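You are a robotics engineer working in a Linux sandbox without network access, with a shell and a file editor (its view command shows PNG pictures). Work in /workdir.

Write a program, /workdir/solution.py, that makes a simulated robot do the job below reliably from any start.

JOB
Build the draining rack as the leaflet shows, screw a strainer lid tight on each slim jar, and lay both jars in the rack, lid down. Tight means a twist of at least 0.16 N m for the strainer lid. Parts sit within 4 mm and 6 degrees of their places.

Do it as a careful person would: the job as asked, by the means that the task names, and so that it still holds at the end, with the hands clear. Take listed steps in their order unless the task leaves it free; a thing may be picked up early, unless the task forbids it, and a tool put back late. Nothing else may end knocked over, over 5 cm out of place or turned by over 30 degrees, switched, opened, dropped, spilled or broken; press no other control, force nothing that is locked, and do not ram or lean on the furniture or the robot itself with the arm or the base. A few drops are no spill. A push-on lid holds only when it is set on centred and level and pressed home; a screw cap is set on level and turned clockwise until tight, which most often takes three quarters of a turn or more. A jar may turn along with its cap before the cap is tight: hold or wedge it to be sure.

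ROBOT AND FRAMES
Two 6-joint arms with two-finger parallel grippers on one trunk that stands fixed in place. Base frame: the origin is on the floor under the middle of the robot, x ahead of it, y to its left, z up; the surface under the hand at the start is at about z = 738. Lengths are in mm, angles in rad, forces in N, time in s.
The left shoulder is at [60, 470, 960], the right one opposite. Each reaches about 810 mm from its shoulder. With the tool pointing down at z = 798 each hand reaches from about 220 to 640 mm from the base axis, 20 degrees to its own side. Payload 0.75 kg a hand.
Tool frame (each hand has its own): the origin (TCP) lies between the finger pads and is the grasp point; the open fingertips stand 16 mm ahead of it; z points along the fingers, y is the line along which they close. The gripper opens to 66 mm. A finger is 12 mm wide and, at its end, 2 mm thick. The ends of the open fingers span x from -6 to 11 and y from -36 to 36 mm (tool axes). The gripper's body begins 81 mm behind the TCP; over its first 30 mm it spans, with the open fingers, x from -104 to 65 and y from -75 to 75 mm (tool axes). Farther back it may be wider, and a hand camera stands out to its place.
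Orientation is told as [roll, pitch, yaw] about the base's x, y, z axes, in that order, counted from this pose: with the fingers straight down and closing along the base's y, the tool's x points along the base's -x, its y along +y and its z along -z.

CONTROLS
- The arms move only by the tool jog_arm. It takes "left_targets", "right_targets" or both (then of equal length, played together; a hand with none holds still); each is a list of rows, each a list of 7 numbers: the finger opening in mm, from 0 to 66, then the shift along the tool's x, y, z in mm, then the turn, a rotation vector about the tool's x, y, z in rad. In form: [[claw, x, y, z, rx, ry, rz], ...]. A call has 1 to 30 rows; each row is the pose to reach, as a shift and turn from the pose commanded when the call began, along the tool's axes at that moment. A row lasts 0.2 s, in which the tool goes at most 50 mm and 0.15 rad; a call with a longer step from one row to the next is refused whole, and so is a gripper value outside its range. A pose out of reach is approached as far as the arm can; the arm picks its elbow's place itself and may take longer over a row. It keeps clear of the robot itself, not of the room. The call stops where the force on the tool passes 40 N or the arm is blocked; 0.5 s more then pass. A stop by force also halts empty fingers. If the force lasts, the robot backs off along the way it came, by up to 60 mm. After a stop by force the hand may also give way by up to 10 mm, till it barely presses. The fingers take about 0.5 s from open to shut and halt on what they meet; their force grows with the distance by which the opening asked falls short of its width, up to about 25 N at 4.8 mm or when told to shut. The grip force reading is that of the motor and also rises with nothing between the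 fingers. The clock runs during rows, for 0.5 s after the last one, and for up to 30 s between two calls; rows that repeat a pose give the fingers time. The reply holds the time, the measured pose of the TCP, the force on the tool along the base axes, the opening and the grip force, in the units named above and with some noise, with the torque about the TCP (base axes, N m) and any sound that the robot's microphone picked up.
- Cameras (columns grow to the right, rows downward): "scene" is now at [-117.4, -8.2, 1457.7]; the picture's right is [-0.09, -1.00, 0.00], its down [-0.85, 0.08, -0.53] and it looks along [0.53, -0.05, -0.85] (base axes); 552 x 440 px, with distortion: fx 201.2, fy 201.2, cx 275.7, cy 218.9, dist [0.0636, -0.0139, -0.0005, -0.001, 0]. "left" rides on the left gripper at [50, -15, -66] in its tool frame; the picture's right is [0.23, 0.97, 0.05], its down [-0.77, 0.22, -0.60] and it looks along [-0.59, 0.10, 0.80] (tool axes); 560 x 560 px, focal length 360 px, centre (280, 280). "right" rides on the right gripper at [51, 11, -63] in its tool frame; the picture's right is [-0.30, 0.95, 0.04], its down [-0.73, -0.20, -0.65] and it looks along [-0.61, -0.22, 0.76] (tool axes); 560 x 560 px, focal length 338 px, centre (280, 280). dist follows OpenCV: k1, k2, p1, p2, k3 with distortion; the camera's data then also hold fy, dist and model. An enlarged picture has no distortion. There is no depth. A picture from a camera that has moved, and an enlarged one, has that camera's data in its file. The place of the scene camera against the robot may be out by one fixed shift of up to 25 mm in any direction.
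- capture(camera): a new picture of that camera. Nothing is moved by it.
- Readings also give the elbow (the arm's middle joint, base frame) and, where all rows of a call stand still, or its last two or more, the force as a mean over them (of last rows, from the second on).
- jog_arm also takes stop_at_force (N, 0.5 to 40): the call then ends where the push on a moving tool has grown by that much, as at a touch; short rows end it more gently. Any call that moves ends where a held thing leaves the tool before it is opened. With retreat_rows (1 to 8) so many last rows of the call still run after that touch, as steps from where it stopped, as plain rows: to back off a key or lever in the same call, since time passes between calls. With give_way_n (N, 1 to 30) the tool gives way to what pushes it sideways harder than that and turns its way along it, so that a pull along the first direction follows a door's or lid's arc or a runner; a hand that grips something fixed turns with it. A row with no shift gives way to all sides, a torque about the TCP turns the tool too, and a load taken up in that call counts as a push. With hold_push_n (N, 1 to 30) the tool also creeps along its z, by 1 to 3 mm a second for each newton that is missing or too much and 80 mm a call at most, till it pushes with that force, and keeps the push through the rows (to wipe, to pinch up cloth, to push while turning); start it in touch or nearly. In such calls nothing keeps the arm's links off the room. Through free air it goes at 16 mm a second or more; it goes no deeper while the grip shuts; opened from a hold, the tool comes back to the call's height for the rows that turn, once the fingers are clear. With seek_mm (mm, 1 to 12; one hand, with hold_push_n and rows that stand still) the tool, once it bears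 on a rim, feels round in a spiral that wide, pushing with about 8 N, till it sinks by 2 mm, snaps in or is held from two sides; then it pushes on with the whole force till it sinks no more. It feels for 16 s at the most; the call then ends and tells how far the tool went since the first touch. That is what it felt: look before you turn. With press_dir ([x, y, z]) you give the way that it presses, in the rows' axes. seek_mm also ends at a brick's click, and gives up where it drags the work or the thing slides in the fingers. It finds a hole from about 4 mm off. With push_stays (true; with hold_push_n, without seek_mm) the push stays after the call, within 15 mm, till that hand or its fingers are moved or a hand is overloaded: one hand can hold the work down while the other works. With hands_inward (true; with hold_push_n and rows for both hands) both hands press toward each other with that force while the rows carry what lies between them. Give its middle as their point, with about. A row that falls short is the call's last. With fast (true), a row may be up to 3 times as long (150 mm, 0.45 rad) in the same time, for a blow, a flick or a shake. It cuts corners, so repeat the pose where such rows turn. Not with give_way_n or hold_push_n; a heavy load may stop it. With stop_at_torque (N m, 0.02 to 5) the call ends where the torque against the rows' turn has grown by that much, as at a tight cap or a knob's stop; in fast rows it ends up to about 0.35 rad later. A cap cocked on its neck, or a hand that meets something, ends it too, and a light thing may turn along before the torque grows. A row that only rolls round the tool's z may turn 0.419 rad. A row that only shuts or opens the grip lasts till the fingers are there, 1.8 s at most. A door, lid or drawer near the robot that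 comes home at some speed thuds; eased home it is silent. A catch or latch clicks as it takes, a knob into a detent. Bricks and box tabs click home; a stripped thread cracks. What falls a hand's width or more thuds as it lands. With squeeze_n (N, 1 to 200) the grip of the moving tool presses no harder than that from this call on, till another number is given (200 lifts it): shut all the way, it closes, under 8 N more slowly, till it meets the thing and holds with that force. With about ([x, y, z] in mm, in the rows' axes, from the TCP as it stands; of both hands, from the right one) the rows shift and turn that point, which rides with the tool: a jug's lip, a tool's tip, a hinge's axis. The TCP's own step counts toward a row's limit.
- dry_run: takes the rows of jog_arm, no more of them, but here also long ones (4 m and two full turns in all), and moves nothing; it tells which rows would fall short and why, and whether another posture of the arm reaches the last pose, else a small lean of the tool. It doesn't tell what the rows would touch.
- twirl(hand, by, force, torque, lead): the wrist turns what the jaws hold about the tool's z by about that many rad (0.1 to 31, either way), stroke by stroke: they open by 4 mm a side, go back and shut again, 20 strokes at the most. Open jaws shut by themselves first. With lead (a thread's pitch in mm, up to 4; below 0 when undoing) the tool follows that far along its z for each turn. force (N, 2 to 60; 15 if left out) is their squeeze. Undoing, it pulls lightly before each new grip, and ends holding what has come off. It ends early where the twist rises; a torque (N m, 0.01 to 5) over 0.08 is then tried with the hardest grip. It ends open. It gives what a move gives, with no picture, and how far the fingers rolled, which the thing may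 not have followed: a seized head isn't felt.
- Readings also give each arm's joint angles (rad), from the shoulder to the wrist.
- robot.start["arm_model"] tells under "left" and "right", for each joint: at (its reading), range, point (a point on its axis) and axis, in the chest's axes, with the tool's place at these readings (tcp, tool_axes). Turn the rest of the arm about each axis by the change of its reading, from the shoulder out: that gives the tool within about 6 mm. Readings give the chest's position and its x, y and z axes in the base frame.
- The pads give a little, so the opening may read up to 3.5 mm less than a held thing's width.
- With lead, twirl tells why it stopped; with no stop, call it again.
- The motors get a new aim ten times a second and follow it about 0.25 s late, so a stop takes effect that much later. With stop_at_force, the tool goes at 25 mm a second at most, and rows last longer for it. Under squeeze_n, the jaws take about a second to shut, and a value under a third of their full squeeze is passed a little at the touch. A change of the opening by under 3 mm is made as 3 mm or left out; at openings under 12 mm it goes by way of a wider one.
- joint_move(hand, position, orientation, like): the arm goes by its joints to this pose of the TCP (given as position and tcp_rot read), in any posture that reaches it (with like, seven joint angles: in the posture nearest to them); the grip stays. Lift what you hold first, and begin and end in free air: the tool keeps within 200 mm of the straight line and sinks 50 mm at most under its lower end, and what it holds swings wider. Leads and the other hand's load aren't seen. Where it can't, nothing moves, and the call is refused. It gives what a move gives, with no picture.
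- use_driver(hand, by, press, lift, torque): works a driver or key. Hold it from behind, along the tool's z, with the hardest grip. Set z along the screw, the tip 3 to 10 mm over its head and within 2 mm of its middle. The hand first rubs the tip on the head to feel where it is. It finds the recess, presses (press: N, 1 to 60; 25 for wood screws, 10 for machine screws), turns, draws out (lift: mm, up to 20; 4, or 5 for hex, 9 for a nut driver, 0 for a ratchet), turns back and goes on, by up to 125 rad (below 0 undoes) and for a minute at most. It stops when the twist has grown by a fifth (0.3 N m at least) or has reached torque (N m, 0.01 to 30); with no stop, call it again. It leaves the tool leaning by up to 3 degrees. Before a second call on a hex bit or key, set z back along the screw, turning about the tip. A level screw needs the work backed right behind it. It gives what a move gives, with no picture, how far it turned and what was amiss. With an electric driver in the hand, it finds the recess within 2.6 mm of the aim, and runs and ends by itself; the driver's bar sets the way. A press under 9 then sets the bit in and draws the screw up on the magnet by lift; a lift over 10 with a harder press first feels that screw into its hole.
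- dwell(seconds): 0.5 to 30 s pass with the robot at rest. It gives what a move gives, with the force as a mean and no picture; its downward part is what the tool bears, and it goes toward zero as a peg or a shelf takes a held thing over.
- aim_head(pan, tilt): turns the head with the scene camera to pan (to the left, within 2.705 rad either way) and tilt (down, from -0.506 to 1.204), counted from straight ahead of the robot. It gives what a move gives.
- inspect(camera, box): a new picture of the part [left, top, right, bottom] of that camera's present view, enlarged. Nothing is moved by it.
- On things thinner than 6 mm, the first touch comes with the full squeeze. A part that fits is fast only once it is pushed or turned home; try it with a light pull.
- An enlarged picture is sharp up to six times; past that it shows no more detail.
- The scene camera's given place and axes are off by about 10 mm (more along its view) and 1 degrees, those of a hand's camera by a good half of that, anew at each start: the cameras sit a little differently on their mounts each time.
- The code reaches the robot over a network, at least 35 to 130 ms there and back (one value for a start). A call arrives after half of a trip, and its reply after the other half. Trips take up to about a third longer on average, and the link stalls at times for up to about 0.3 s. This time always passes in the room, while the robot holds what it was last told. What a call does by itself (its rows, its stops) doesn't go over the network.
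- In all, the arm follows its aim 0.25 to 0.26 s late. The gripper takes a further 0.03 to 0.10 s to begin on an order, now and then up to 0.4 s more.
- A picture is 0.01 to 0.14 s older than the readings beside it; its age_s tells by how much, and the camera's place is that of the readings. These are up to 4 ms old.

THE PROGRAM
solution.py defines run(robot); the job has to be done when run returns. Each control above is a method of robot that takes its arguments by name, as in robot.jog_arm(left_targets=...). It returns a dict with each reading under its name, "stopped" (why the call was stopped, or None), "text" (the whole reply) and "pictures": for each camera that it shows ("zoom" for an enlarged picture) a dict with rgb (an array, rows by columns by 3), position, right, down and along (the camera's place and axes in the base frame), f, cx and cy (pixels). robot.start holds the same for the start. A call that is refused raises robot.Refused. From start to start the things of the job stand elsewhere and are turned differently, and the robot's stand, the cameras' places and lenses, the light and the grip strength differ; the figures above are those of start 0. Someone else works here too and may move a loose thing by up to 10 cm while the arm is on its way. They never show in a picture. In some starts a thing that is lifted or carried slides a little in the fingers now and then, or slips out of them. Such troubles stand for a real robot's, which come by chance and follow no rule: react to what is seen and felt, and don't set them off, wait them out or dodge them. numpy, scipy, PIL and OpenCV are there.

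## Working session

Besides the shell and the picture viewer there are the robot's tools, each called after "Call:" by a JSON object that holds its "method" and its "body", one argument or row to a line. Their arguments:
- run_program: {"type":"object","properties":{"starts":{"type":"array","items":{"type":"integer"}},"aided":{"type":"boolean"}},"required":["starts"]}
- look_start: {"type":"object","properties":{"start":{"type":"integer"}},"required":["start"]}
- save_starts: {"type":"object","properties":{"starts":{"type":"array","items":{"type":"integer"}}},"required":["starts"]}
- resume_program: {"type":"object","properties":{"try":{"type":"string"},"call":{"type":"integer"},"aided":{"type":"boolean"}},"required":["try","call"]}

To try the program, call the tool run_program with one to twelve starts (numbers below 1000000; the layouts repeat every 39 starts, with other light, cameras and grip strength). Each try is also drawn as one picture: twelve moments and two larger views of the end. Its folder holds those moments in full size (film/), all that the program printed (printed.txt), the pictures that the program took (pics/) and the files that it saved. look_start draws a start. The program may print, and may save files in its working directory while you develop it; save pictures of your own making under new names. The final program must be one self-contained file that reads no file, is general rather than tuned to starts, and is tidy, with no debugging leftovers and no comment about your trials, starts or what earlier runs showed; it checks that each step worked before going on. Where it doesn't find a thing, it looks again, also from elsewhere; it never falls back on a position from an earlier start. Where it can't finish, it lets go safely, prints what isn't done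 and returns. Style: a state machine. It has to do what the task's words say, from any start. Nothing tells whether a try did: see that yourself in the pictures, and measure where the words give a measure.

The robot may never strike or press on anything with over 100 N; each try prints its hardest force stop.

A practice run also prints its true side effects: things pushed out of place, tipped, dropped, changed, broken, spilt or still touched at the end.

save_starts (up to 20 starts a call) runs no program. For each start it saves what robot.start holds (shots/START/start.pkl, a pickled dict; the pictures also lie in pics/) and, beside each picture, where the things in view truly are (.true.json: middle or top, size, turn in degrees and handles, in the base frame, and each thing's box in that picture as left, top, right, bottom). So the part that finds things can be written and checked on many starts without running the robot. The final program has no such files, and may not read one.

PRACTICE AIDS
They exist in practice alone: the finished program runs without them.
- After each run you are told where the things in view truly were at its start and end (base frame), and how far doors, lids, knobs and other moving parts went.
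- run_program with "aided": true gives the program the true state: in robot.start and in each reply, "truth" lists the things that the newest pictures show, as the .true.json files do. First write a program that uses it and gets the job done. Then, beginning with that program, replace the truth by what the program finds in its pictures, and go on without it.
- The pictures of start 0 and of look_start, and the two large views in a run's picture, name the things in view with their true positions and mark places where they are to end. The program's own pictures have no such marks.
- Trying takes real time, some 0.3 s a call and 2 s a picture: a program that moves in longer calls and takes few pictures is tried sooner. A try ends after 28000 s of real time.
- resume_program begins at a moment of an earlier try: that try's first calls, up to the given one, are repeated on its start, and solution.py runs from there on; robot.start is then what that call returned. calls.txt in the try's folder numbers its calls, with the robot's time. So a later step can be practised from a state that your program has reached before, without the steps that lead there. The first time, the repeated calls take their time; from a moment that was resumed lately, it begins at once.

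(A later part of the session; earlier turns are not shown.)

```bash
cd /workdir && ls && wc -l src/*.py dev/*.py && cat runs/008_start0/log.txt
```

```text
__pycache__
build.sh
dev
mont.py
pics
runs
shots
show.py
solution.py
src
start0
tab.py
   92 src/10_geometry.py
  110 src/20_shapes.py
  212 src/30_vision.py
  202 src/40_estimate.py
  157 src/50_arm.py
   83 src/60_scene.py
   72 dev/base.py
   20 dev/cal1.py
   30 dev/cal2.py
    9 dev/cal3.py
   26 dev/common.py
   19 dev/e1.py
   35 dev/e2.py
   23 dev/e3.py
   31 dev/e4.py
   40 dev/e5.py
   28 dev/e6.py
   36 dev/fing.py
   52 dev/harness.py
   20 dev/kin_test.py
    2 dev/off.py
   15 dev/rect.py
   57 dev/shapes0.py
   49 dev/shp.py
 1420 total
[8 12s/8]   match scene base n=346 q=0.95 s=0.9 [  6.51   6.36 -11.06  -0.42  -0.25   0.37]
[9 12s/8]   match scene lid n=99 q=0.86 s=1.8 [ 0.78 -3.66  1.87 -0.37 -0.21  0.15]
[9 12s/8]   match scene lid n=99 q=0.94 s=0.3 [ 0.03 -2.61 -0.1  -0.01 -0.03 -0.07]
[9 12s/8]   match scene jar n=126 q=0.78 s=2.0 [ 0.3  -1.42  1.33  0.02  0.27  0.03]
[9 12s/8]   match scene jar n=128 q=0.79 s=1.5 [-0.49 -0.82  1.02  0.05  0.14  0.03]
[9 12s/8]   match scene side n=37 q=0.88 s=0.4 [-2.66  0.79 -0.05 -0.02 -0.01  0.34]
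[9 12s/8]   match scene side n=83 q=0.95 s=0.8 [-2.94 -0.04 -0.34  0.1  -0.08  0.39]
[10 12s/9]   match scene rail n=192 q=0.72 s=1.5 [ 5.15  0.09  3.63  0.02 -1.31  0.61]
[10 12s/9]   match scene rail n=183 q=0.75 s=1.3 [ 4.46 -0.39  2.99  0.01 -1.32  0.49]
[10 12s/9]   match scene rail n=177 q=0.72 s=1.2 [ 3.69  0.03  2.84  0.   -1.07  0.53]
[12 18s/12]   match left n=175 q=0.97 s=2.0 [-7.59  2.38 11.86  0.24  0.15  0.27]
[13 18s/13]   match left base n=369 q=0.86 s=1.3 [-0.03 -8.36 -7.58 -2.78 -1.24  3.3 ]
[15 21s/15]   match left base n=379 q=0.77 s=0.9 [ 0.82 -0.43  2.05  0.02 -0.23 -0.21]
[17 25s/18]   match left base n=352 q=0.83 s=1.2 [-0.92  0.3  -1.71 -0.21 -0.11  0.17]
[19 29s/20]   match left rail n=335 q=0.77 s=1.8 [-1.57  0.15 -1.73 -0.02  0.62 -0.49]
[19 29s/20]   match left rail n=286 q=0.64 s=1.2 [ 0.15  0.15 -0.11  0.07  0.32 -0.1 ]
[19 29s/20]   match left rail n=251 q=0.59 s=0.7 [ 0.11 -0.35 -0.23 -0.06  0.2  -0.14]
[19 29s/20] left [[ 0.69  0.01 -0.3  -2.3  -0.91 -2.48]
 [ 0.   -0.03  0.01  0.02  0.01  0.  ]
 [ 0.01 -0.03 -0.02 -0.15  0.1   0.02]] [[1.1  1.   0.99 1.02 0.98 0.92]
 [0.83 1.09 0.98 0.98 0.83 0.7 ]]
[22 37s/25]   match right n=176 q=0.95 s=2.1 [-10.85   0.14   5.34  -0.35   0.13   0.07]
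[23 37s/26]   match right base n=388 q=0.81 s=1.9 [-1.46 -1.58  3.27 -0.83  0.84 -3.75]
[25 40s/28]   match right base n=334 q=0.72 s=0.5 [ 0.74  1.24 -0.3   0.08 -0.15 -0.16]
[27 45s/31]   match right base n=337 q=0.88 s=1.7 [-0.52 -3.55 -3.52 -0.61  0.21  0.02]
[29 48s/34]   match right lid n=91 q=0.91 s=1.0 [ 0.81  0.5   1.02  0.3  -0.05 -0.12]
[29 48s/34]   match right lid n=138 q=0.89 s=1.9 [ 0.2   0.87 -0.26  0.01 -0.23  0.16]
[29 48s/34]   match right jar n=126 q=0.92 s=2.3 [-0.77  0.03  0.06 -0.13  0.04 -0.09]
[29 48s/34]   match right jar n=138 q=0.81 s=0.8 [-0.34  0.05  0.45 -0.02 -0.01  0.02]
[29 48s/34]   match right side n=64 q=0.82 s=2.0 [ 0.43  0.16 -0.02  0.1   0.04 -0.04]
[29 48s/34]   match right side n=79 q=0.97 s=1.3 [ 0.1  -0.14 -0.29 -0.04 -0.05 -0.04]
[29 48s/34] right [[-0.63  0.33 -0.41  0.33  0.12 -4.76]
 [ 0.   -0.02  0.    0.12 -0.01  0.  ]
 [-0.   -0.01  0.   -0.05  0.14  0.01]] [[0.92 1.09 1.   1.17 1.18 0.98]
 [1.04 1.09 1.19 0.98 0.61 0.71]]
[30 52s/35]   truth base [529.0, -7.0, 748.0] -89.0 0 est-true [ 4.23  0.29 -4.07] -88.8
[30 52s/35]   truth rail [496.0, 246.0, 765.0] -2.0 90 est-true [2.49 2.79 0.75] 88.0
[30 52s/35]   truth rail [551.0, 244.0, 765.0] -2.0 90 est-true [2.37 2.59 0.7 ] 88.2
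[30 52s/35]   truth rail [606.0, 242.0, 765.0] -2.0 90 est-true [2.55 2.47 0.13] 88.3
[30 52s/35]   truth side [546.0, -400.0, 797.0] 92.0 0 est-true [ 0.79 -3.32 -1.29] 92.2
[30 52s/35]   truth jar [590.0, -212.0, 800.0] -135.0 0 est-true [ 1.87 -2.17 -1.15] 0.0
[30 52s/35]   truth side [560.0, -434.0, 797.0] 92.0 0 est-true [ 1.38 -3.87 -1.47] 92.2
[30 52s/35]   truth jar [588.0, -316.0, 800.0] -58.0 0 est-true [ 1.66 -1.85 -1.37] 0.0
[30 52s/35]   truth lid [486.0, -209.0, 754.0] -109.0 0 est-true [ 1.57 -1.39 -1.91] 0.0
[30 52s/35]   truth lid [500.0, -322.0, 754.0] -127.0 0 est-true [ 1.04 -1.54 -1.74] 0.0
[30 52s/35]   truth jar board [555.0, -320.0, 749.0] -88.0 0 est-true [ 0.    0.   -1.77] -88.0
[30 52s/35]   truth rail board [551.0, 244.0, 752.0] -92.0 0 est-true [ 0.    0.   -4.77] -92.0
[30 52s/35] table [  0.     0.   736.23]
[32 58s/39] 0 0 [-0.25  1.9   3.36] [ 2.53 -3.62 -6.02  1.03  4.66  4.28]
[33 59s/39] 0 1 [ 0.03 -0.11  0.85] [ 0.7  -1.41 -0.67 -2.28  2.06  0.85]
[34 60s/40] 0 2 [-0.08 -0.41 -1.25] [-0.51  3.34 -1.15  0.26  2.2  -1.41]
[35 61s/41] 1 0 [-0.23 -0.39  1.33] [ 0.21 -5.77  5.07 -0.88 -3.4  -0.21]
[36 62s/41] 1 1 [ 0.17 -0.7   1.23] [-2.02 -5.08  4.25  2.11 -2.42 -3.69]
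[37 64s/42] 1 2 [ 0.47 -0.2   1.52] [-1.7  -1.51 -2.96  1.68  4.8  -3.21]
[38 66s/43] 2 0 [1.18 0.35 0.73] [-2.06  2.61 -7.27  1.77  5.09 -3.71]
[39 67s/44] 2 1 [1.98 0.24 0.82] [-2.19  2.69 -7.76 -1.63  3.72 -2.51]
[40 68s/44] 2 2 [ 1.38 -0.45  0.23] [-3.04 -2.38  3.42  0.78 -6.88 -4.27]
[41 69s/45] 3 0 [ 1.27 -0.59 -0.21] [-2.87 -0.03  0.86  0.29 -3.09 -5.88]
[42 70s/46] 3 1 [ 1.57 -0.49  0.99] [-3.22 -0.83 -2.09  0.3   0.65 -6.26]
[43 72s/46] 3 2 [1.88 0.3  0.18] [-3.04  1.16 -2.71  1.27 -3.41 -6.46]
[44 74s/48] 4 0 [1.11 0.19 0.52] [ 0.42 -0.84 -0.46 -5.63 -2.73  2.81]
[45 75s/49] 4 1 [-0.89 -0.49 -0.97] [ 0.43 -0.79  5.14  1.36 -3.82 -0.6 ]
[46 76s/49] 4 2 [-0.1  -0.39  0.63] [ 0.06 -0.44 -1.59 -1.02  4.91 -1.84]
[47 78s/50] 5 0 [0.41 1.13 1.31] [ 0.21  1.54 -7.74  1.37  6.71  1.15]
[48 79s/50] 5 1 [-0.09  1.53  1.3 ] [ 2.91  2.01 -8.56 -2.17  7.69  0.57]
[49 80s/51] 5 2 [0.01 1.64 1.31] [ 1.52  2.04 -8.62  1.39  7.08 -4.55]
[50 81s/52] 6 0 [ 0.81 -0.45 -0.41] [-1.72  1.97 -2.02 -0.52  1.68 -5.01]
[51 82s/52] 6 1 [1.74 1.44 1.09] [-0.75  0.52 -4.98 -1.19 -2.82 -2.74]
[52 84s/53] 6 2 [1.24 2.25 1.08] [ 1.05  1.64 -7.   -1.18 -1.92 -2.95]
[53 85s/54] 7 0 [-0.12  1.64  0.66] [ 2.2  -0.57 -1.42 -0.03 -3.57 -0.33]
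[54 86s/54] 7 1 [-0.12  1.64  0.66] [ 2.2  -0.57 -1.42 -0.03 -3.57 -0.33]
[55 87s/55] 7 2 [-0.12  1.64  0.66] [ 2.2  -0.57 -1.42 -0.03 -3.57 -0.33]
[56 88s/56] 8 0 [-1.21 -1.57  0.02] [-0.89 -4.66  8.56  2.57 -1.54 -0.6 ]
[57 90s/56] 8 1 [-0.3  -0.49  0.01] [-0.09 -1.62  2.98 -0.06 -1.13 -0.57]
[58 91s/57] 8 2 [-0.3  -0.49  0.01] [-0.09 -1.62  2.98 -0.06 -1.13 -0.57]
[59 92s/58] 9 0 [-0.11 -0.28  0.1 ] [  0.    -4.98   8.86  -0.45 -10.35   1.74]
[60 93s/58] 9 1 [-0.42 -0.28 -0.61] [ 0.73 -0.03  2.39 -1.06 -1.65 -1.27]
[61 94s/59] 9 2 [-0.41 -0.08 -0.41] [ 0.45 -0.98  3.38  0.36 -3.53 -0.21]
[62 96s/60] 10 0 [-1.48  0.37 -0.02] [ 2.41 -3.35  6.28  1.56 -5.9  -0.69]
[63 97s/60] 10 1 [-0.7  -0.94 -0.23] [-0.5  -1.37  3.41  1.49  0.83  2.42]
[64 98s/61] 10 2 [-0.1  -0.85 -0.73] [-0.05 -0.2   3.2  -2.25 -1.71  2.76]
[65 99s/62] 11 0 [ 0.2  -0.09 -0.77] [-0.29  0.29  2.45 -0.42 -4.7   0.58]
[66 100s/62] 11 1 [ 0.3   0.11 -0.47] [-0.22  0.44  1.03 -0.42 -3.42  0.65]
[67 102s/63] 11 2 [ 0.3   0.11 -0.47] [-0.22  0.44  1.03 -0.42 -3.42  0.65]
[67 102s/63] [[0.72 0.99 0.41 0.78 0.53 0.56]
 [1.23 0.69 0.84 0.37 0.3  0.6 ]]
[67 102s/63] (np.float64(0.188589980444535), array([[  0.02,  -1.  ,  -0.  , 456.83],
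       [ -1.  ,  -0.02,   0.  , -58.31],
       [ -0.  ,  -0.  ,  -1.  , 759.87],
       [  0.  ,   0.  ,   0.  ,   1.  ]]))
[69 105s/65]   match right base n=465 q=0.94 s=2.8 [ 2.05 -1.03  1.18 -0.18 -0.14  0.03]
[76 113s/70]   match right base n=400 q=0.90 s=2.3 [ 0.74 -0.56  0.76 -0.01 -0.02 -0.03]
[77 115s/71] width 2.8
[78 115s/71]   match right base n=268 q=0.98 s=0.6 [-0.07 -0.58 -1.41  0.05 -0.69  0.17]
[80 118s/75]   match scene base n=187 q=0.95 s=0.4 [-0.07  1.95  0.64 -0.01  0.38 -1.02]
[81 118s/75]   match right base n=272 q=0.97 s=1.1 [-0.58 -0.8   1.36  0.08 -0.31 -0.02]
[81 118s/75]   truth base [482.0, -23.0, 748.0] -92.0 0 est-true [2.87 0.08 0.06] -92.7
[81 118s/75] rel [ 1.59  0.58 -0.43 -0.06 -0.7  -1.11] [10.7, 6.1, -3.5] [-0.13, 0.14, -0.17] [491.98 -23.36 739.12  -0.19  -0.91 -92.65]
[83 121s/79]   match scene base n=143 q=0.96 s=1.6 [ 7.41  6.33  0.59  0.34  0.55 -5.5 ]
[84 121s/80]   match right base n=281 q=0.97 s=2.1 [-0.67 -0.89  3.26  0.15 -0.56 -0.07]
[84 121s/80]   truth base [410.0, -28.0, 748.0] -98.0 0 est-true [ 2.18  0.03 -0.32] -98.8
[84 121s/80] rel [ 8.15  5.79  3.45  0.44 -0.7  -6.65] [7.9, 4.2, -4.7] [-0.1, 0.04, -0.28] [419.22 -29.2  738.76  -0.35  -1.16 -98.78]
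[86 125s/84]   match scene base n=162 q=0.96 s=0.8 [ 3.64  1.97 -1.59 -0.4   0.09 -2.65]
[87 125s/85]   match right base n=289 q=0.96 s=2.0 [-0.7   0.91  0.75  0.3  -0.64 -0.31]
[87 125s/85]   truth base [336.0, -29.0, 748.0] -101.0 0 est-true [ 1.31  0.69 -0.05] -101.5
[87 125s/85] rel [11.27  8.36  2.94  0.35 -1.21 -9.59] [7.1, 4.5, -5.4] [-0.02, 0.18, -0.24] [ 344.3   -29.9   739.05   -0.37   -1.45 -101.52]
[89 129s/90]   match scene base n=245 q=0.97 s=2.2 [12.14  6.    0.21 -0.08  0.5  -8.29]
[90 129s/90]   match right base n=334 q=0.95 s=2.0 [-0.15  2.    0.33  0.41 -0.6  -0.18]
[90 129s/90]   truth base [333.0, -42.0, 748.0] -84.0 0 est-true [1.17 0.44 0.07] -84.4
[90 129s/90] rel [ 24.37  14.19   3.87   0.76  -1.31 -18.01] [2.5, 3.9, -2.6] [-0.32, 0.12, -0.4] [341.3  -41.   739.14  -0.13  -1.16 -84.41]
[92 133s/95]   match scene base n=241 q=0.97 s=1.4 [ 3.92  2.82 -2.73 -0.61  1.35 -3.63]
[93 133s/96]   match right base n=359 q=0.86 s=3.0 [ 0.25  0.99  2.75 -0.08 -0.49 -0.37]
[93 133s/96]   truth base [339.0, -49.0, 748.0] -62.0 0 est-true [0.98 0.84 0.5 ] -62.6
[93 133s/96] rel [ 29.47  16.75   4.53   0.33  -0.26 -21.99] [4.4, 4.4, -4.3] [-0.16, 0.2, -0.48] [346.27 -44.9  739.53   0.18  -0.16 -62.59]
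[94 135s/97] TEXT right hand out of reach, approached as far as the arm can: row 1 (row 1: the arm can't take that pose from this posture; short by 0.0 mm and 0.087 rad)
[96 138s/99]   match scene base n=284 q=0.95 s=0.8 [-3.63 -1.92 -1.51  0.12  0.3   2.03]
[97 138s/99]   match right base n=507 q=0.96 s=2.5 [-1.91  1.44  1.7   0.22 -0.14  0.06]
[97 138s/99]   truth base [339.0, -49.0, 748.0] -62.0 0 est-true [ 0.96  0.89 -0.18] -62.7
[97 138s/99] rel [ 396.24  -39.66   26.71 -153.52  -93.47   -0.11] [0.8, 0.2, -3.8] [0.14, -0.01, -0.04] [346.24 -44.84 738.85   0.27   0.07 -62.67]
```

```bash
cd /workdir && cat src/10_geometry.py src/20_shapes.py
```

```text
import cv2
import numpy as np
from scipy.spatial import ConvexHull
from scipy.spatial.transform import Rotation

# ---------------------------------------------------------------- geometry

EX, EY, EZ = np.eye(3)
DOWN = np.diag([-1.0, 1.0, -1.0])
DEG = np.pi / 180


def rot_x(a):
    c, s = np.cos(a), np.sin(a)
    return np.array([[1.0, 0, 0], [0, c, -s], [0, s, c]])


def rot_y(a):
    c, s = np.cos(a), np.sin(a)
    return np.array([[c, 0, s], [0, 1.0, 0], [-s, 0, c]])


def rot_z(a):
    c, s = np.cos(a), np.sin(a)
    return np.array([[c, -s, 0], [s, c, 0], [0, 0, 1.0]])


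def turn(vector):
    return cv2.Rodrigues(np.array(vector, float))[0]


def turn_vector(R):
    return Rotation.from_matrix(R).as_rotvec()


def norm(v):
    return float(np.linalg.norm(v))


def unit(v):
    return np.asarray(v, float) / max(norm(v), 1e-9)


def wrap(angle):
    return (angle + np.pi) % (2 * np.pi) - np.pi


def heading(v):
    return float(np.arctan2(v[1], v[0]))


def angle_between(a, b):
    return float(np.arccos(np.clip(unit(a) @ unit(b), -1, 1)))


def pose(R=np.eye(3), p=(0, 0, 0)):
    T = np.eye(4)
    T[:3, :3], T[:3, 3] = R, p
    return T


def shift(x=0.0, y=0.0, z=0.0):
    return pose(p=(x, y, z))


def inverse(T):
    return pose(T[:3, :3].T, -T[:3, :3].T @ T[:3, 3])


def apply(T, points):
    return np.asarray(points, float) @ T[:3, :3].T + T[:3, 3]


def from_twist(t):
    return pose(turn(t[3:]), t[:3])


def to_twist(T):
    return np.r_[T[:3, 3], turn_vector(T[:3, :3])]


def blend(A, B, share):
    return A @ from_twist(to_twist(inverse(A) @ B) * share)


def frame(origin, z, y):
    """The pose with this z axis whose y axis is nearest to the given one."""
    z = unit(z)
    y = unit(y - z * (np.asarray(y) @ z))
    return pose(np.c_[np.cross(y, z), y, z], origin)


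# ---------------------------------------------------------------- shapes of the parts (mm)

COLOUR_AXES = {'green': (-0.6, 1.0, -0.4), 'mesh': (0.6, -1.0, 0.4), 'orange': (1.2, -0.4, -0.8),
               'wood': (0.7, 0.3, -1.0), 'steel': (-0.6, 0.0, 1.1), 'glass': (-2.6, 1.2, -0.4),
               'core': (-0.5, 2.2, -1.0)}

SLOT_X, SLOT_TOP, TRAY_FLOOR, RIM_TOP = 91.5, 18.0, 6.2, 16.0
NOTCHES = ((-41.9, 40.1), (11.3, 57.5), (46.7, 92.8))
BOARD_TOP = 8.0
JAR_RADIUS, JAR_HEIGHT, BAY_X = 28.0, 108.0, 39.0
LID_RADIUS, LID_HEIGHT = 29.0, 15.7


class Solid:
    """A convex piece. `look` names the feature map that shows its outline; `tone` is what it blends with."""

    def __init__(self, corners, look=None, tone=None):
        self.corners = np.asarray(corners, float)
        self.planes = np.unique(np.round(ConvexHull(self.corners).equations, 5), axis=0)
        self.centre = (self.corners.min(axis=0) + self.corners.max(axis=0)) / 2
        self.radius = np.linalg.norm(self.corners - self.centre, axis=1).max()
        self.look, self.tone = look, tone or look


def box(xs, ys, zs, look=None, tone=None):
    return Solid([(x, y, z) for x in xs for y in ys for z in zs], look, tone)


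def drum(levels, look=None, tone=None, axis=2, sides=32):
    """A body of revolution through (height, radius) levels."""
    a = np.arange(sides) * 2 * np.pi / sides
    rings = np.vstack([np.c_[r * np.cos(a), r * np.sin(a), np.full(sides, z)] for z, r in levels])
    return Solid(np.roll(rings, axis - 2, axis=1), look, tone)


def base_shape():
    """Origin on the table midway between the slots, which run along y; the green tab is toward -y."""
    zs, shape = (TRAY_FLOOR, SLOT_TOP), []
    for x in (-SLOT_X, SLOT_X):
        for s in (-1, 1):
            shape += [box((x + 3 * s, x + 5.9 * s), (-68, 68), zs, 'dark'),
                      box((x - 5.9, x + 5.9), (65 * s, 68 * s), zs, 'dark')]
    for s in (-1, 1):
        shape += [box((107 * s, 110 * s), (-86, 84), (0, RIM_TOP)), box((-110, 110), (82 * s - 1, 85 * s - 1), (0, RIM_TOP))]
    return shape + [box((-30.2, 30.2), (-98.1, -85.9), (SLOT_TOP - 5.4, SLOT_TOP - 1.6), 'green'),
                    box((-110, 110), (-86, 84), (0, TRAY_FLOOR - 2))]


def side_shape():
    """Origin in the middle of the foot edge; y runs toward the high end."""
    (y1, z1), (y2, z2), (y3, z3) = NOTCHES
    r, ear, cut = 5.6, 10.0, 2.8
    tops = [[(-64, z1 + ear - cut), (cut - 64, z1 + ear), (y1 - r - cut, z1 + ear), (y1 - r, z1 + ear - cut)],
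            [(y1 + r, z1 + 7.2), (y2 - 13.2, z2 + ear), (y2 - r - cut, z2 + ear), (y2 - r, z2 + ear - cut)],
            [(y2 + r, z2 + 6.9), (y3 - 13.3, z3 + ear), (y3 - r - cut, z3 + ear), (y3 - r, z3 + ear - cut)],
            [(y3 + r, z3 + ear - cut), (y3 + r + cut, z3 + ear), (64 - cut, z3 + ear), (64, z3 + ear - cut)]]
    for y, z in NOTCHES:
        arc = [(y - r, z - 1.5), (y - 2.4, z - 5.2), (y + 2.4, z - 5.2), (y + r, z - 1.5)]
        tops += [arc[i:i + 2] for i in range(3)]
    return [Solid([(x, y, z) for x in (-2.5, 2.5) for y, z in top + [(top[0][0], 0), (top[-1][0], 0)]], 'orange')
            for top in tops]


def rail_shape():
    """Origin in the middle; x runs along the rod."""
    rings = [(x, 10.9) for x in (-61.5, -16.5, 16.5, 61.5)] + [(-98.5, 7.9), (98.5, 7.9)]
    return [drum([(-95.5, 5), (95.5, 5)], 'steel', axis=0, sides=20)] + [
        drum([(x - 3, r - 0.8), (x - 2.2, r), (x + 2.2, r), (x + 3, r - 0.8)], 'dark', axis=0, sides=20) for x, r in rings]


def jar_shape():
    """Origin in the middle of the bottom."""
    return [drum([(0, 24.3), (4, JAR_RADIUS), (86.3, JAR_RADIUS), (94, 24.4)], 'glass'),
            drum([(94, 24.4), (JAR_HEIGHT, 24.4)], 'glass'), drum([(70.3, 15.9), (70.4, 15.9)], 'core')]


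def lid_shape():
    """Origin in the middle of the open end."""
    return [drum([(0, LID_RADIUS), (LID_HEIGHT, LID_RADIUS)], 'green'),
            drum([(LID_HEIGHT, 21), (LID_HEIGHT + 0.1, 21)], 'mesh')]


def jar_board_shape():
    holders = [box((x - 6, x + 6), (-68, 68), (BOARD_TOP, 22), tone='wood') for x in (70, 115)]
    return [box((-132.5, 132.5), (-85, 85), (0, BOARD_TOP), 'wood')] + holders


def rail_board_shape():
    bars = [box((x - 4, x + 4), (-70, 70), (BOARD_TOP, 22), tone='wood') for x in (-85, 85)]
    return [box((-117.5, 117.5), (-85, 85), (0, BOARD_TOP), 'wood')] + bars


def finger_shape(side):
    """One finger in tool axes, its tip's inner face at y = 0."""
    def wedge(levels, look):
        return Solid([(x, side * y, z) for z, xs, ys in levels for x in xs for y in ys], look, 'dark')
    return [wedge([(15, (1.05, 10.9), (0, 1.6)), (-31, (-15.5, 20), (4.55, 22.3))], 'dark'),
            wedge([(-28, (-16, 21), (3, 23)), (-50, (-28, 33), (4, 29)), (-64, (-28, 33), (4, 29))], None),
            wedge([(-64, (-23, 23), (0, 29)), (-81, (-23, 23), (0, 29))], None)]


SHAPES = {'base': base_shape(), 'side': side_shape(), 'rail': rail_shape(), 'jar': jar_shape(), 'lid': lid_shape(),
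          'jar board': jar_board_shape(), 'rail board': rail_board_shape()}
FINGERS = {side: finger_shape(side) for side in (-1, 1)}
HAND = [box((-30, 34), (-76, 76), (-108, -80), tone='dark'), box((35, 69), (-30, 30), (-90, -58), tone='camera'),
        box((-42, 32), (-32, 32), (-225, -108), tone='dark'), box((-114, -42), (-25, 25), (-160, -95), tone='dark')]
FOREARM = [box((-30, 30), (-35, 35), (-20, 320), tone='dark')]
PLATFORM = [box((-400, 182), (-720, 720), (765, 836), tone='dark')]
```

```bash
cd /workdir && cat src/30_vision.py src/40_estimate.py
```

```text
# ---------------------------------------------------------------- pictures and outlines

FULL_CONTRAST = 0.35
FEWEST_POINTS = 15
INDEPENDENT_POINTS = 40
EDGE_NOISE, SHAPE_NOISE = 0.5, 0.2


class View:
    """One undistorted picture with the feature maps in which outlines are sought."""

    def __init__(self, picture):
        self.rgb = picture['rgb'].astype(np.float32)
        self.f = float(picture['f'])
        self.centre = np.array([picture['cx'], picture['cy']], float) - 0.5
        self.size = np.array(self.rgb.shape[1::-1])
        u, _, vt = np.linalg.svd(np.c_[picture['right'], picture['down'], picture['along']])
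        self.told = pose(u @ vt, picture['position'])
        self.maps = {}

    def pixels(self, points):
        return points[..., :2] / np.maximum(points[..., 2:], 1.0) * self.f + self.centre

    def rays(self, pixels):
        xy = (np.asarray(pixels, float) - self.centre) / self.f
        return np.concatenate([xy, np.ones(xy.shape[:-1] + (1,))], axis=-1)

    def inside(self, pixels, margin=3):
        return ((pixels >= margin) & (pixels <= self.size - 1 - margin)).all(axis=-1)

    def feature(self, look, blur):
        """A map that is high on things of this look, whatever the light's colour and strength."""
        if (look, blur) not in self.maps:
            smooth = cv2.GaussianBlur(self.rgb, (0, 0), blur)
            if look == 'dark':
                value = -1.6 * np.log(smooth.mean(axis=2) + 45)
            else:
                value = np.log(smooth + 10) @ np.array(COLOUR_AXES[look], np.float32)
            self.maps[look, blur] = value.astype(np.float32)
        return self.maps[look, blur]

    def sample(self, look, blur, pixels):
        flat = pixels.reshape(-1, pixels.shape[-2], 2).astype(np.float32)
        values = cv2.remap(self.feature(look, blur), flat, None, cv2.INTER_LINEAR, borderMode=cv2.BORDER_REPLICATE)
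        return values.reshape(pixels.shape[:-1])

    def contrast(self, looks, pixels, normals, blur):
        """How much each edge stands out inward of its normal; pixels is (edges, trials, 2)."""
        result = np.zeros(pixels.shape[:2], np.float32)
        for look in set(looks):
            rows = looks == look
            step = normals[rows] * (0.6 + blur)
            result[rows] = self.sample(look, blur, pixels[rows] - step) - self.sample(look, blur, pixels[rows] + step)
        return result

    def nearest_edges(self, looks, pixels, normals, reach):
        """For each point the pixel of the best edge along its normal, and how far it can be trusted."""
        offsets = np.arange(-np.ceil(reach) - 1, np.ceil(reach) + 2)
        across, along = normals[:, None], normals[:, None, ::-1] * [1, -1]
        line = pixels[:, None] + offsets[:, None] * across
        contrast = sum(self.contrast(looks, line + k * along, across, 0.8) for k in (-1.3, 0, 1.3)) / 3
        inner = contrast[:, 1:-1]
        peaks = np.where((inner >= contrast[:, :-2]) & (inner > contrast[:, 2:]), np.maximum(inner, 0), 0)
        at = (peaks * np.exp(-0.5 * (offsets[1:-1] / reach) ** 2)).argmax(axis=1)
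        rows = np.arange(len(at))
        before, top, after = contrast[rows, at], contrast[rows, at + 1], contrast[rows, at + 2]
        fine = np.clip(0.5 * (before - after) / np.minimum(before - 2 * top + after, -1e-6), -0.5, 0.5)
        trust = np.clip((peaks[rows, at] - 0.05) / 0.12, 0, 1) * self.inside(pixels)
        return pixels + (offsets[at + 1] + fine)[:, None] * normals, trust


def first_hits(solid, T, rays):
    """Depths at which rays from the camera enter a solid that has the pose T in the camera's frame."""
    depth = np.full(len(rays), np.inf)
    centre = apply(T, solid.centre)
    near = np.flatnonzero(centre @ centre - (rays @ centre) ** 2 / (rays ** 2).sum(axis=1) < solid.radius ** 2)
    if len(near):
        normals = solid.planes[:, :3] @ T[:3, :3].T
        slope = rays[near] @ normals.T
        reach = (normals @ T[:3, 3] - solid.planes[:, 3]) / np.where(np.abs(slope) < 1e-9, 1e-9, slope)
        enter = np.where(slope <= -1e-9, reach, 0).max(axis=1)
        leave = np.where(slope > -1e-9, reach, np.inf).min(axis=1)
        depth[near] = np.where(enter < leave, enter, np.inf)
    return depth


class Outline:
    """Points on the visible silhouette of a shape that has the pose T in the camera's frame."""

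    def __init__(self, view, shape, T, others=(), spacing=4.0):
        points, normals, looks = [np.zeros((0, 3))], [np.zeros((0, 2))], []
        for solid in shape:
            seen = apply(T, solid.corners)
            if solid.look is None or seen[:, 2].min() < 5:
                continue
            flat = view.pixels(seen)
            ring = cv2.convexHull(flat.astype(np.float32), returnPoints=False).ravel()
            after = np.roll(ring, -1)
            steps = flat[after] - flat[ring]
            lengths = np.maximum(np.linalg.norm(steps, axis=1), 1e-6)
            ends = np.cumsum(lengths)
            along = np.arange(spacing / 2, ends[-1], spacing)
            edge = np.searchsorted(ends, along)
            share = 1 - (ends[edge] - along) / lengths[edge]
            z0, z1 = seen[ring[edge], 2], seen[after[edge], 2]
            share = (share * z0 / (share * z0 + (1 - share) * z1))[:, None]
            points.append(solid.corners[ring[edge]] * (1 - share) + solid.corners[after[edge]] * share)
            normals.append(steps[edge][:, ::-1] * [1, -1] / lengths[edge, None])
            looks += [solid.look] * len(edge)
        points, normals, looks = np.vstack(points), np.vstack(normals), np.array(looks, str)
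        seen = apply(T, points)
        pixels = view.pixels(seen)
        keep = view.inside(pixels)
        points, normals, looks, seen, pixels = points[keep], normals[keep], looks[keep], seen[keep], pixels[keep]
        rays = view.rays(pixels + normals * np.maximum(1.5, 0.5 * view.f / seen[:, 2:]))
        keep = np.ones(len(points), bool)
        for solids, place in [(shape, T), *others]:
            for solid in solids:
                left = np.flatnonzero(keep)
                depth = first_hits(solid, place, rays[left])
                hidden = (depth < seen[left, 2] - 1.5) & (solid.tone != 'glass' or solids is not shape)
                keep[left] = ~hidden & ~(np.isfinite(depth) & (looks[left] == solid.tone))
        self.points, self.normals, self.looks, self.pixels = points[keep], normals[keep], looks[keep], pixels[keep]

    def __len__(self):
        return len(self.points)


class Match:
    """The pose, near a guess with a known spread, in which a shape's outline lies best on a picture's edges."""

    def __init__(self, view, shape, guess, spread, others=()):
        self.view, self.guess, self.T = view, guess, guess
        self.stiffness = np.linalg.inv(spread + np.diag([1e-4] * 3 + [1e-8] * 3))
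        self.quality, self.information, self.pull = 0.0, np.zeros((6, 6)), np.zeros(6)
        self.outline = Outline(view, shape, guess, others)
        if len(self.outline) < FEWEST_POINTS:
            return
        few = slice(None, None, max(1, len(self.outline) // 130))
        starts, reach = self.search(spread, few)
        reaches = [r for r in (20, 14, 10, 7, 5) if r <= reach] + [4, 3]
        self.T = max((self.settle(T, reaches, few) for T in starts), key=lambda found: found[0])[1]
        for reaches in ((5, 4, 3), (2.5, 2)):
            self.outline = Outline(view, shape, self.T, others)
            if len(self.outline) < FEWEST_POINTS:
                self.quality = 0.0
                return
            self.T = self.settle(self.T, reaches, slice(None))[1]

    def search(self, spread, few):
        """The best few poses on a grid over the ways in which the spread moves the outline most."""
        view, outline = self.view, self.outline
        points, normals, pixels = outline.points[few], outline.normals[few], outline.pixels[few]
        values, vectors = np.linalg.eigh(spread)
        root = vectors * np.sqrt(np.maximum(values, 0))
        slopes = np.vstack([edge_errors(view, self.guess, points, np.tile(axis, (len(points), 1)), pixels)[1]
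                            for axis in np.eye(2)])
        _, sizes, ways = np.linalg.svd(slopes @ root / np.sqrt(len(points)), full_matrices=False)
        if sizes[0] < 1.2:
            return [self.guess], 0
        for step in (2.5, 4, 6, 9, 13, 19, 28):
            counts = np.round(3 * sizes / step - 0.2).astype(int)
            if np.prod(2.0 * counts + 1) < 16000:
                break
        grid = np.stack(np.meshgrid(*[np.arange(-n, n + 1) for n in counts]), axis=-1).reshape(-1, 6) * step
        sigmas = grid / np.maximum(sizes, 1e-6)
        near = np.linalg.norm(sigmas, axis=1) < 3.6
        grid, sigmas = grid[near], sigmas[near]
        twists = sigmas @ ways @ root.T
        turns = self.guess[:3, :3] @ Rotation.from_rotvec(twists[:, 3:]).as_matrix()
        seen = (turns @ points.T).transpose(2, 0, 1) + apply(self.guess, twists[:, :3])
        contrast = view.contrast(outline.looks[few], view.pixels(seen), normals[:, None], min(0.4 * step, 6))
        score = np.clip(contrast, -0.05, FULL_CONTRAST).mean(axis=0) * (1 - 0.012 * (sigmas ** 2).sum(axis=1))
        starts = [self.guess]
        while len(starts) < 8 and score.max() > 0:
            best = score.argmax()
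            starts.append(self.guess @ from_twist(twists[best]))
            score[np.linalg.norm(grid - grid[best], axis=1) < 1.9 * step] = 0
        return starts, 2 * step

    def settle(self, T, reaches, few):
        """Draws the outline onto the nearest edges within ever shorter reaches; gives a score and the pose."""
        view, outline = self.view, self.outline
        points, normals, looks = outline.points[few], outline.normals[few], outline.looks[few]
        noise = np.hypot(EDGE_NOISE, SHAPE_NOISE * view.f / apply(T, points)[:, 2].mean())
        worth = min(1.0, INDEPENDENT_POINTS / len(points)) / noise ** 2
        for reach in reaches:
            pixels = view.pixels(apply(T, points))
            targets, trust = view.nearest_edges(looks, pixels, normals, reach)
            for _ in range(2):
                errors, slopes = edge_errors(view, T, points, normals, targets)
                weighted = slopes.T * worth * trust / (1 + (errors / (0.7 * reach)) ** 2) ** 2
                away = to_twist(inverse(self.guess) @ T)
                self.information = weighted @ slopes
                self.pull = self.information @ away - weighted @ errors
                away = np.linalg.solve(self.information + self.stiffness, self.pull)
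                T = self.guess @ from_twist(away)
        self.support = trust * np.exp(-0.5 * (errors / (1.9 * noise)) ** 2)
        self.quality = float(self.support.mean())
        self.surprise = float(np.sqrt(away @ self.stiffness @ away))
        return self.quality - 0.004 * self.surprise ** 2, T


def edge_errors(view, T, points, normals, targets):
    """Pixel distances of points from their edges, and their slopes by a twist of T in its own frame."""
    seen = apply(T, points)
    errors = ((view.pixels(seen) - targets) * normals).sum(axis=1)
    z = seen[:, 2:]
    pull = view.f / z * np.c_[normals, -(normals * seen[:, :2] / z).sum(axis=1)] @ T[:3, :3]
    return errors, np.c_[pull, np.cross(points, pull)]


# ---------------------------------------------------------------- arm kinematics

SIDE_SIGN = {'left': -1, 'right': 1}
SHOULDERS = {'left': np.array([60.0, 470, 960]), 'right': np.array([60.0, -470, 960])}
UPPER_ARM, FOREARM_LENGTH, HAND_LENGTH = np.array([59.5, 0, 300.0]), 300.0, 199.8
JOINT_LOW = np.array([-3.054, -1.815, 0.035, -3.054, -1.832, -3.054])
JOINT_HIGH = np.array([3.054, 1.221, 3.106, 3.054, 2.199, 3.054])


def chain(hand, q):
    """The tool's pose, the forearm's pose, and a point on and the direction of each joint's axis."""
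    s, shoulder = SIDE_SIGN[hand], SHOULDERS[hand]
    upper = rot_z(s * q[0]) @ rot_y(q[1])
    elbow, fore = shoulder + upper @ UPPER_ARM, upper @ rot_y(q[2])
    wrist, bent = elbow + FOREARM_LENGTH * fore[:, 2], fore @ rot_z(s * q[3]) @ rot_y(q[4])
    tool = pose(bent @ rot_z(s * q[5]), wrist + HAND_LENGTH * bent[:, 2])
    axes = np.array([s * EZ, upper[:, 1], upper[:, 1], s * fore[:, 2], bent[:, 1], s * bent[:, 2]])
    return tool, pose(fore, elbow), np.array([shoulder, shoulder, elbow, wrist, wrist, wrist]), axes


def forward(hand, q):
    return chain(hand, q)[0]


def backward(hand, T):
    """Joint angles for a tool pose, elbow up and wrist bent forward; the arm is stretched if it falls short."""
    s, upper = SIDE_SIGN[hand], norm(UPPER_ARM)
    wrist = T[:3, 3] - HAND_LENGTH * T[:3, 2] - SHOULDERS[hand]
    crook = np.arctan2(UPPER_ARM[0], UPPER_ARM[2])
    bend = np.arccos(np.clip((wrist @ wrist - upper ** 2 - FOREARM_LENGTH ** 2) / (2 * upper * FOREARM_LENGTH), -1, 1))
    lean = (np.arctan2(norm(wrist[:2]), wrist[2]) - crook
            - np.arctan2(FOREARM_LENGTH * np.sin(bend), upper + FOREARM_LENGTH * np.cos(bend)))
    M = (rot_z(heading(wrist)) @ rot_y(lean + bend + crook)).T @ T[:3, :3]
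    return np.array([s * heading(wrist), lean, bend + crook, s * heading(M[:, 2]),
                     np.arccos(np.clip(M[2, 2], -1, 1)), s * np.arctan2(M[2, 1], -M[2, 0])])


def joint_room(q):
    """The least angle left to a joint's limit, to a stretched elbow or to a straight wrist."""
    return min((q - JOINT_LOW).min(), (JOINT_HIGH - q).min(), q[2] - 0.42, q[4] - 0.25)


def holding_torques(hand, q):
    """Rough torques (N m) with which the motors carry the arm."""
    tool, fore, points, axes = chain(hand, q)
    masses = [(0.8, (points[1] + 2 * points[2]) / 3, 2), (0.75, apply(fore, (0, 0, 180)), 3),
              (0.7, apply(tool, (-8, 0, -125)), 6)]
    levers = np.zeros((6, 3))
    for mass, centre, carriers in masses:
        levers[:carriers] += mass * (centre - points[:carriers])
    return 9.81e-3 * (axes[:, 0] * levers[:, 1] - axes[:, 1] * levers[:, 0])


# ---------------------------------------------------------------- joint estimate of all poses

def adjoint(T):
    R = T[:3, :3]
    return np.block([[R, np.cross(T[:3, 3], R.T).T], [np.zeros((3, 3)), R]])


def doubt(mm, degrees):
    """Standard deviations of a pose along and about its own axes."""
    return np.r_[np.broadcast_to(mm, 3), np.broadcast_to(degrees, 3) * DEG]


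class Belief:
    """One Kalman filter over the arms' errors, the cameras' mounts and the places of the things."""
    SIZE = 160

    def __init__(self):
        self.spread = np.zeros((self.SIZE, self.SIZE))
        self.nodes, self.used = [], 0

    def enrol(self, node, count):
        self.nodes.append(node)
        self.used += count
        return np.arange(self.used - count, self.used)

    def forget(self, slots, deviations):
        self.spread[slots] = 0
        self.spread[:, slots] = 0
        self.spread[slots, slots] = np.square(deviations)

    @staticmethod
    def slopes(node, origin):
        return adjoint(inverse(node.place)) @ (node.slopes() - origin.slopes())

    def relative(self, node, origin):
        """The pose of a node in the frame of another, and its spread as a twist in its own frame."""
        slopes = self.slopes(node, origin)
        return inverse(origin.place) @ node.place, slopes @ self.spread @ slopes.T

    def absorb(self, node, origin, guess, information, pull):
        """Takes in a measurement of a relative pose, given as information and pull on a twist of the guess."""
        total = np.zeros(self.SIZE)
        for _ in range(3):
            slopes = self.slopes(node, origin)
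            bent = to_twist(inverse(guess) @ inverse(origin.place) @ node.place) - slopes @ total
            gain = self.spread @ slopes.T @ np.linalg.inv(np.eye(6) + information @ slopes @ self.spread @ slopes.T)
            step = gain @ (pull - information @ bent) - total
            total += step
            for each in self.nodes:
                each.nudge(step[each.slots])
        self.spread -= gain @ information @ slopes @ self.spread
        self.spread = (self.spread + self.spread.T) / 2


class Node:
    """A frame with an uncertain pose in the frame of its parent."""

    def __init__(self, belief, parent, T, deviations):
        self.belief, self.slots = belief, belief.enrol(self, 6)
        self.put(parent, T, deviations)

    def put(self, parent, T, deviations):
        self.parent, self.T = parent, T
        self.belief.forget(self.slots, deviations)

    def loosen(self, deviations):
        self.belief.spread[self.slots, self.slots] += np.square(deviations)

    def hand_over(self, parent):
        """From now on the frame rides with another parent; what is known of its place is kept."""
        change = np.eye(Belief.SIZE)
        change[self.slots] = self.belief.slopes(self, parent)
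        self.belief.spread = change @ self.belief.spread @ change.T
        self.parent, self.T = parent, inverse(parent.place) @ self.place

    @property
    def place(self):
        return self.parent.place @ self.T if self.parent else self.T

    @property
    def at(self):
        return self.place[:3, 3]

    def slopes(self):
        slopes = self.parent.slopes() if self.parent else np.zeros((6, Belief.SIZE))
        slopes[:, self.slots] += adjoint(self.place)
        return slopes

    def nudge(self, step):
        self.T = self.T @ from_twist(step)


class Thing(Node):
    def __init__(self, belief, kind, parent, T, deviations):
        super().__init__(belief, parent, T, deviations)
        self.kind, self.shape = kind, SHAPES[kind]
        self.corners = np.vstack([solid.corners for solid in self.shape])


class Tool:
    """The true tool frame: the motors' angles plus fixed offsets, sag and a play that changes as they move."""
    OFFSETS = np.array([1.0, 1.4, 1.8, 2.6, 2.2, 2.8]) * DEG
    SAG = np.array([0, 0.05, 0.2, 0.3, 0.5, 0]) * DEG
    PLAY = np.array([0.1, 0.08, 0.1, 0.25, 0.25, 0.3]) * DEG

    def __init__(self, belief, hand, q):
        self.belief, self.hand, self.slots = belief, hand, belief.enrol(self, 18)
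        self.errors, self.q, self.torques = np.zeros((3, 6)), q, holding_torques(hand, q)
        belief.forget(self.slots, np.r_[self.OFFSETS, self.SAG, self.PLAY])

    def moved_to(self, q):
        self.stir(np.abs(q - self.q).max() / 0.3)
        self.q, self.torques = q, holding_torques(self.hand, q)

    def stir(self, amount):
        kept, play, spread = np.exp(-amount), self.slots[12:], self.belief.spread
        self.errors[2] *= kept
        spread[play] *= kept
        spread[:, play] *= kept
        spread[play, play] += (1 - kept ** 2) * self.PLAY ** 2

    def error(self, torques):
        return self.errors[0] + self.errors[1] * torques + self.errors[2]

    def motor_angles(self, T):
        q = backward(self.hand, T)
        return q - self.error(holding_torques(self.hand, q))

    def place_at(self, q):
        return forward(self.hand, q + self.error(holding_torques(self.hand, q)))

    def links(self):
        return chain(self.hand, self.q + self.error(self.torques))

    @property
    def place(self):
        return self.links()[0]

    def slopes(self):
        _, _, points, axes = self.links()
        twists = np.c_[np.cross(points, axes), axes].T
        slopes = np.zeros((6, Belief.SIZE))
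        slopes[:, self.slots] = np.hstack([twists, twists * self.torques, twists])
        return slopes

    def nudge(self, step):
        self.errors += step.reshape(3, 6)
```

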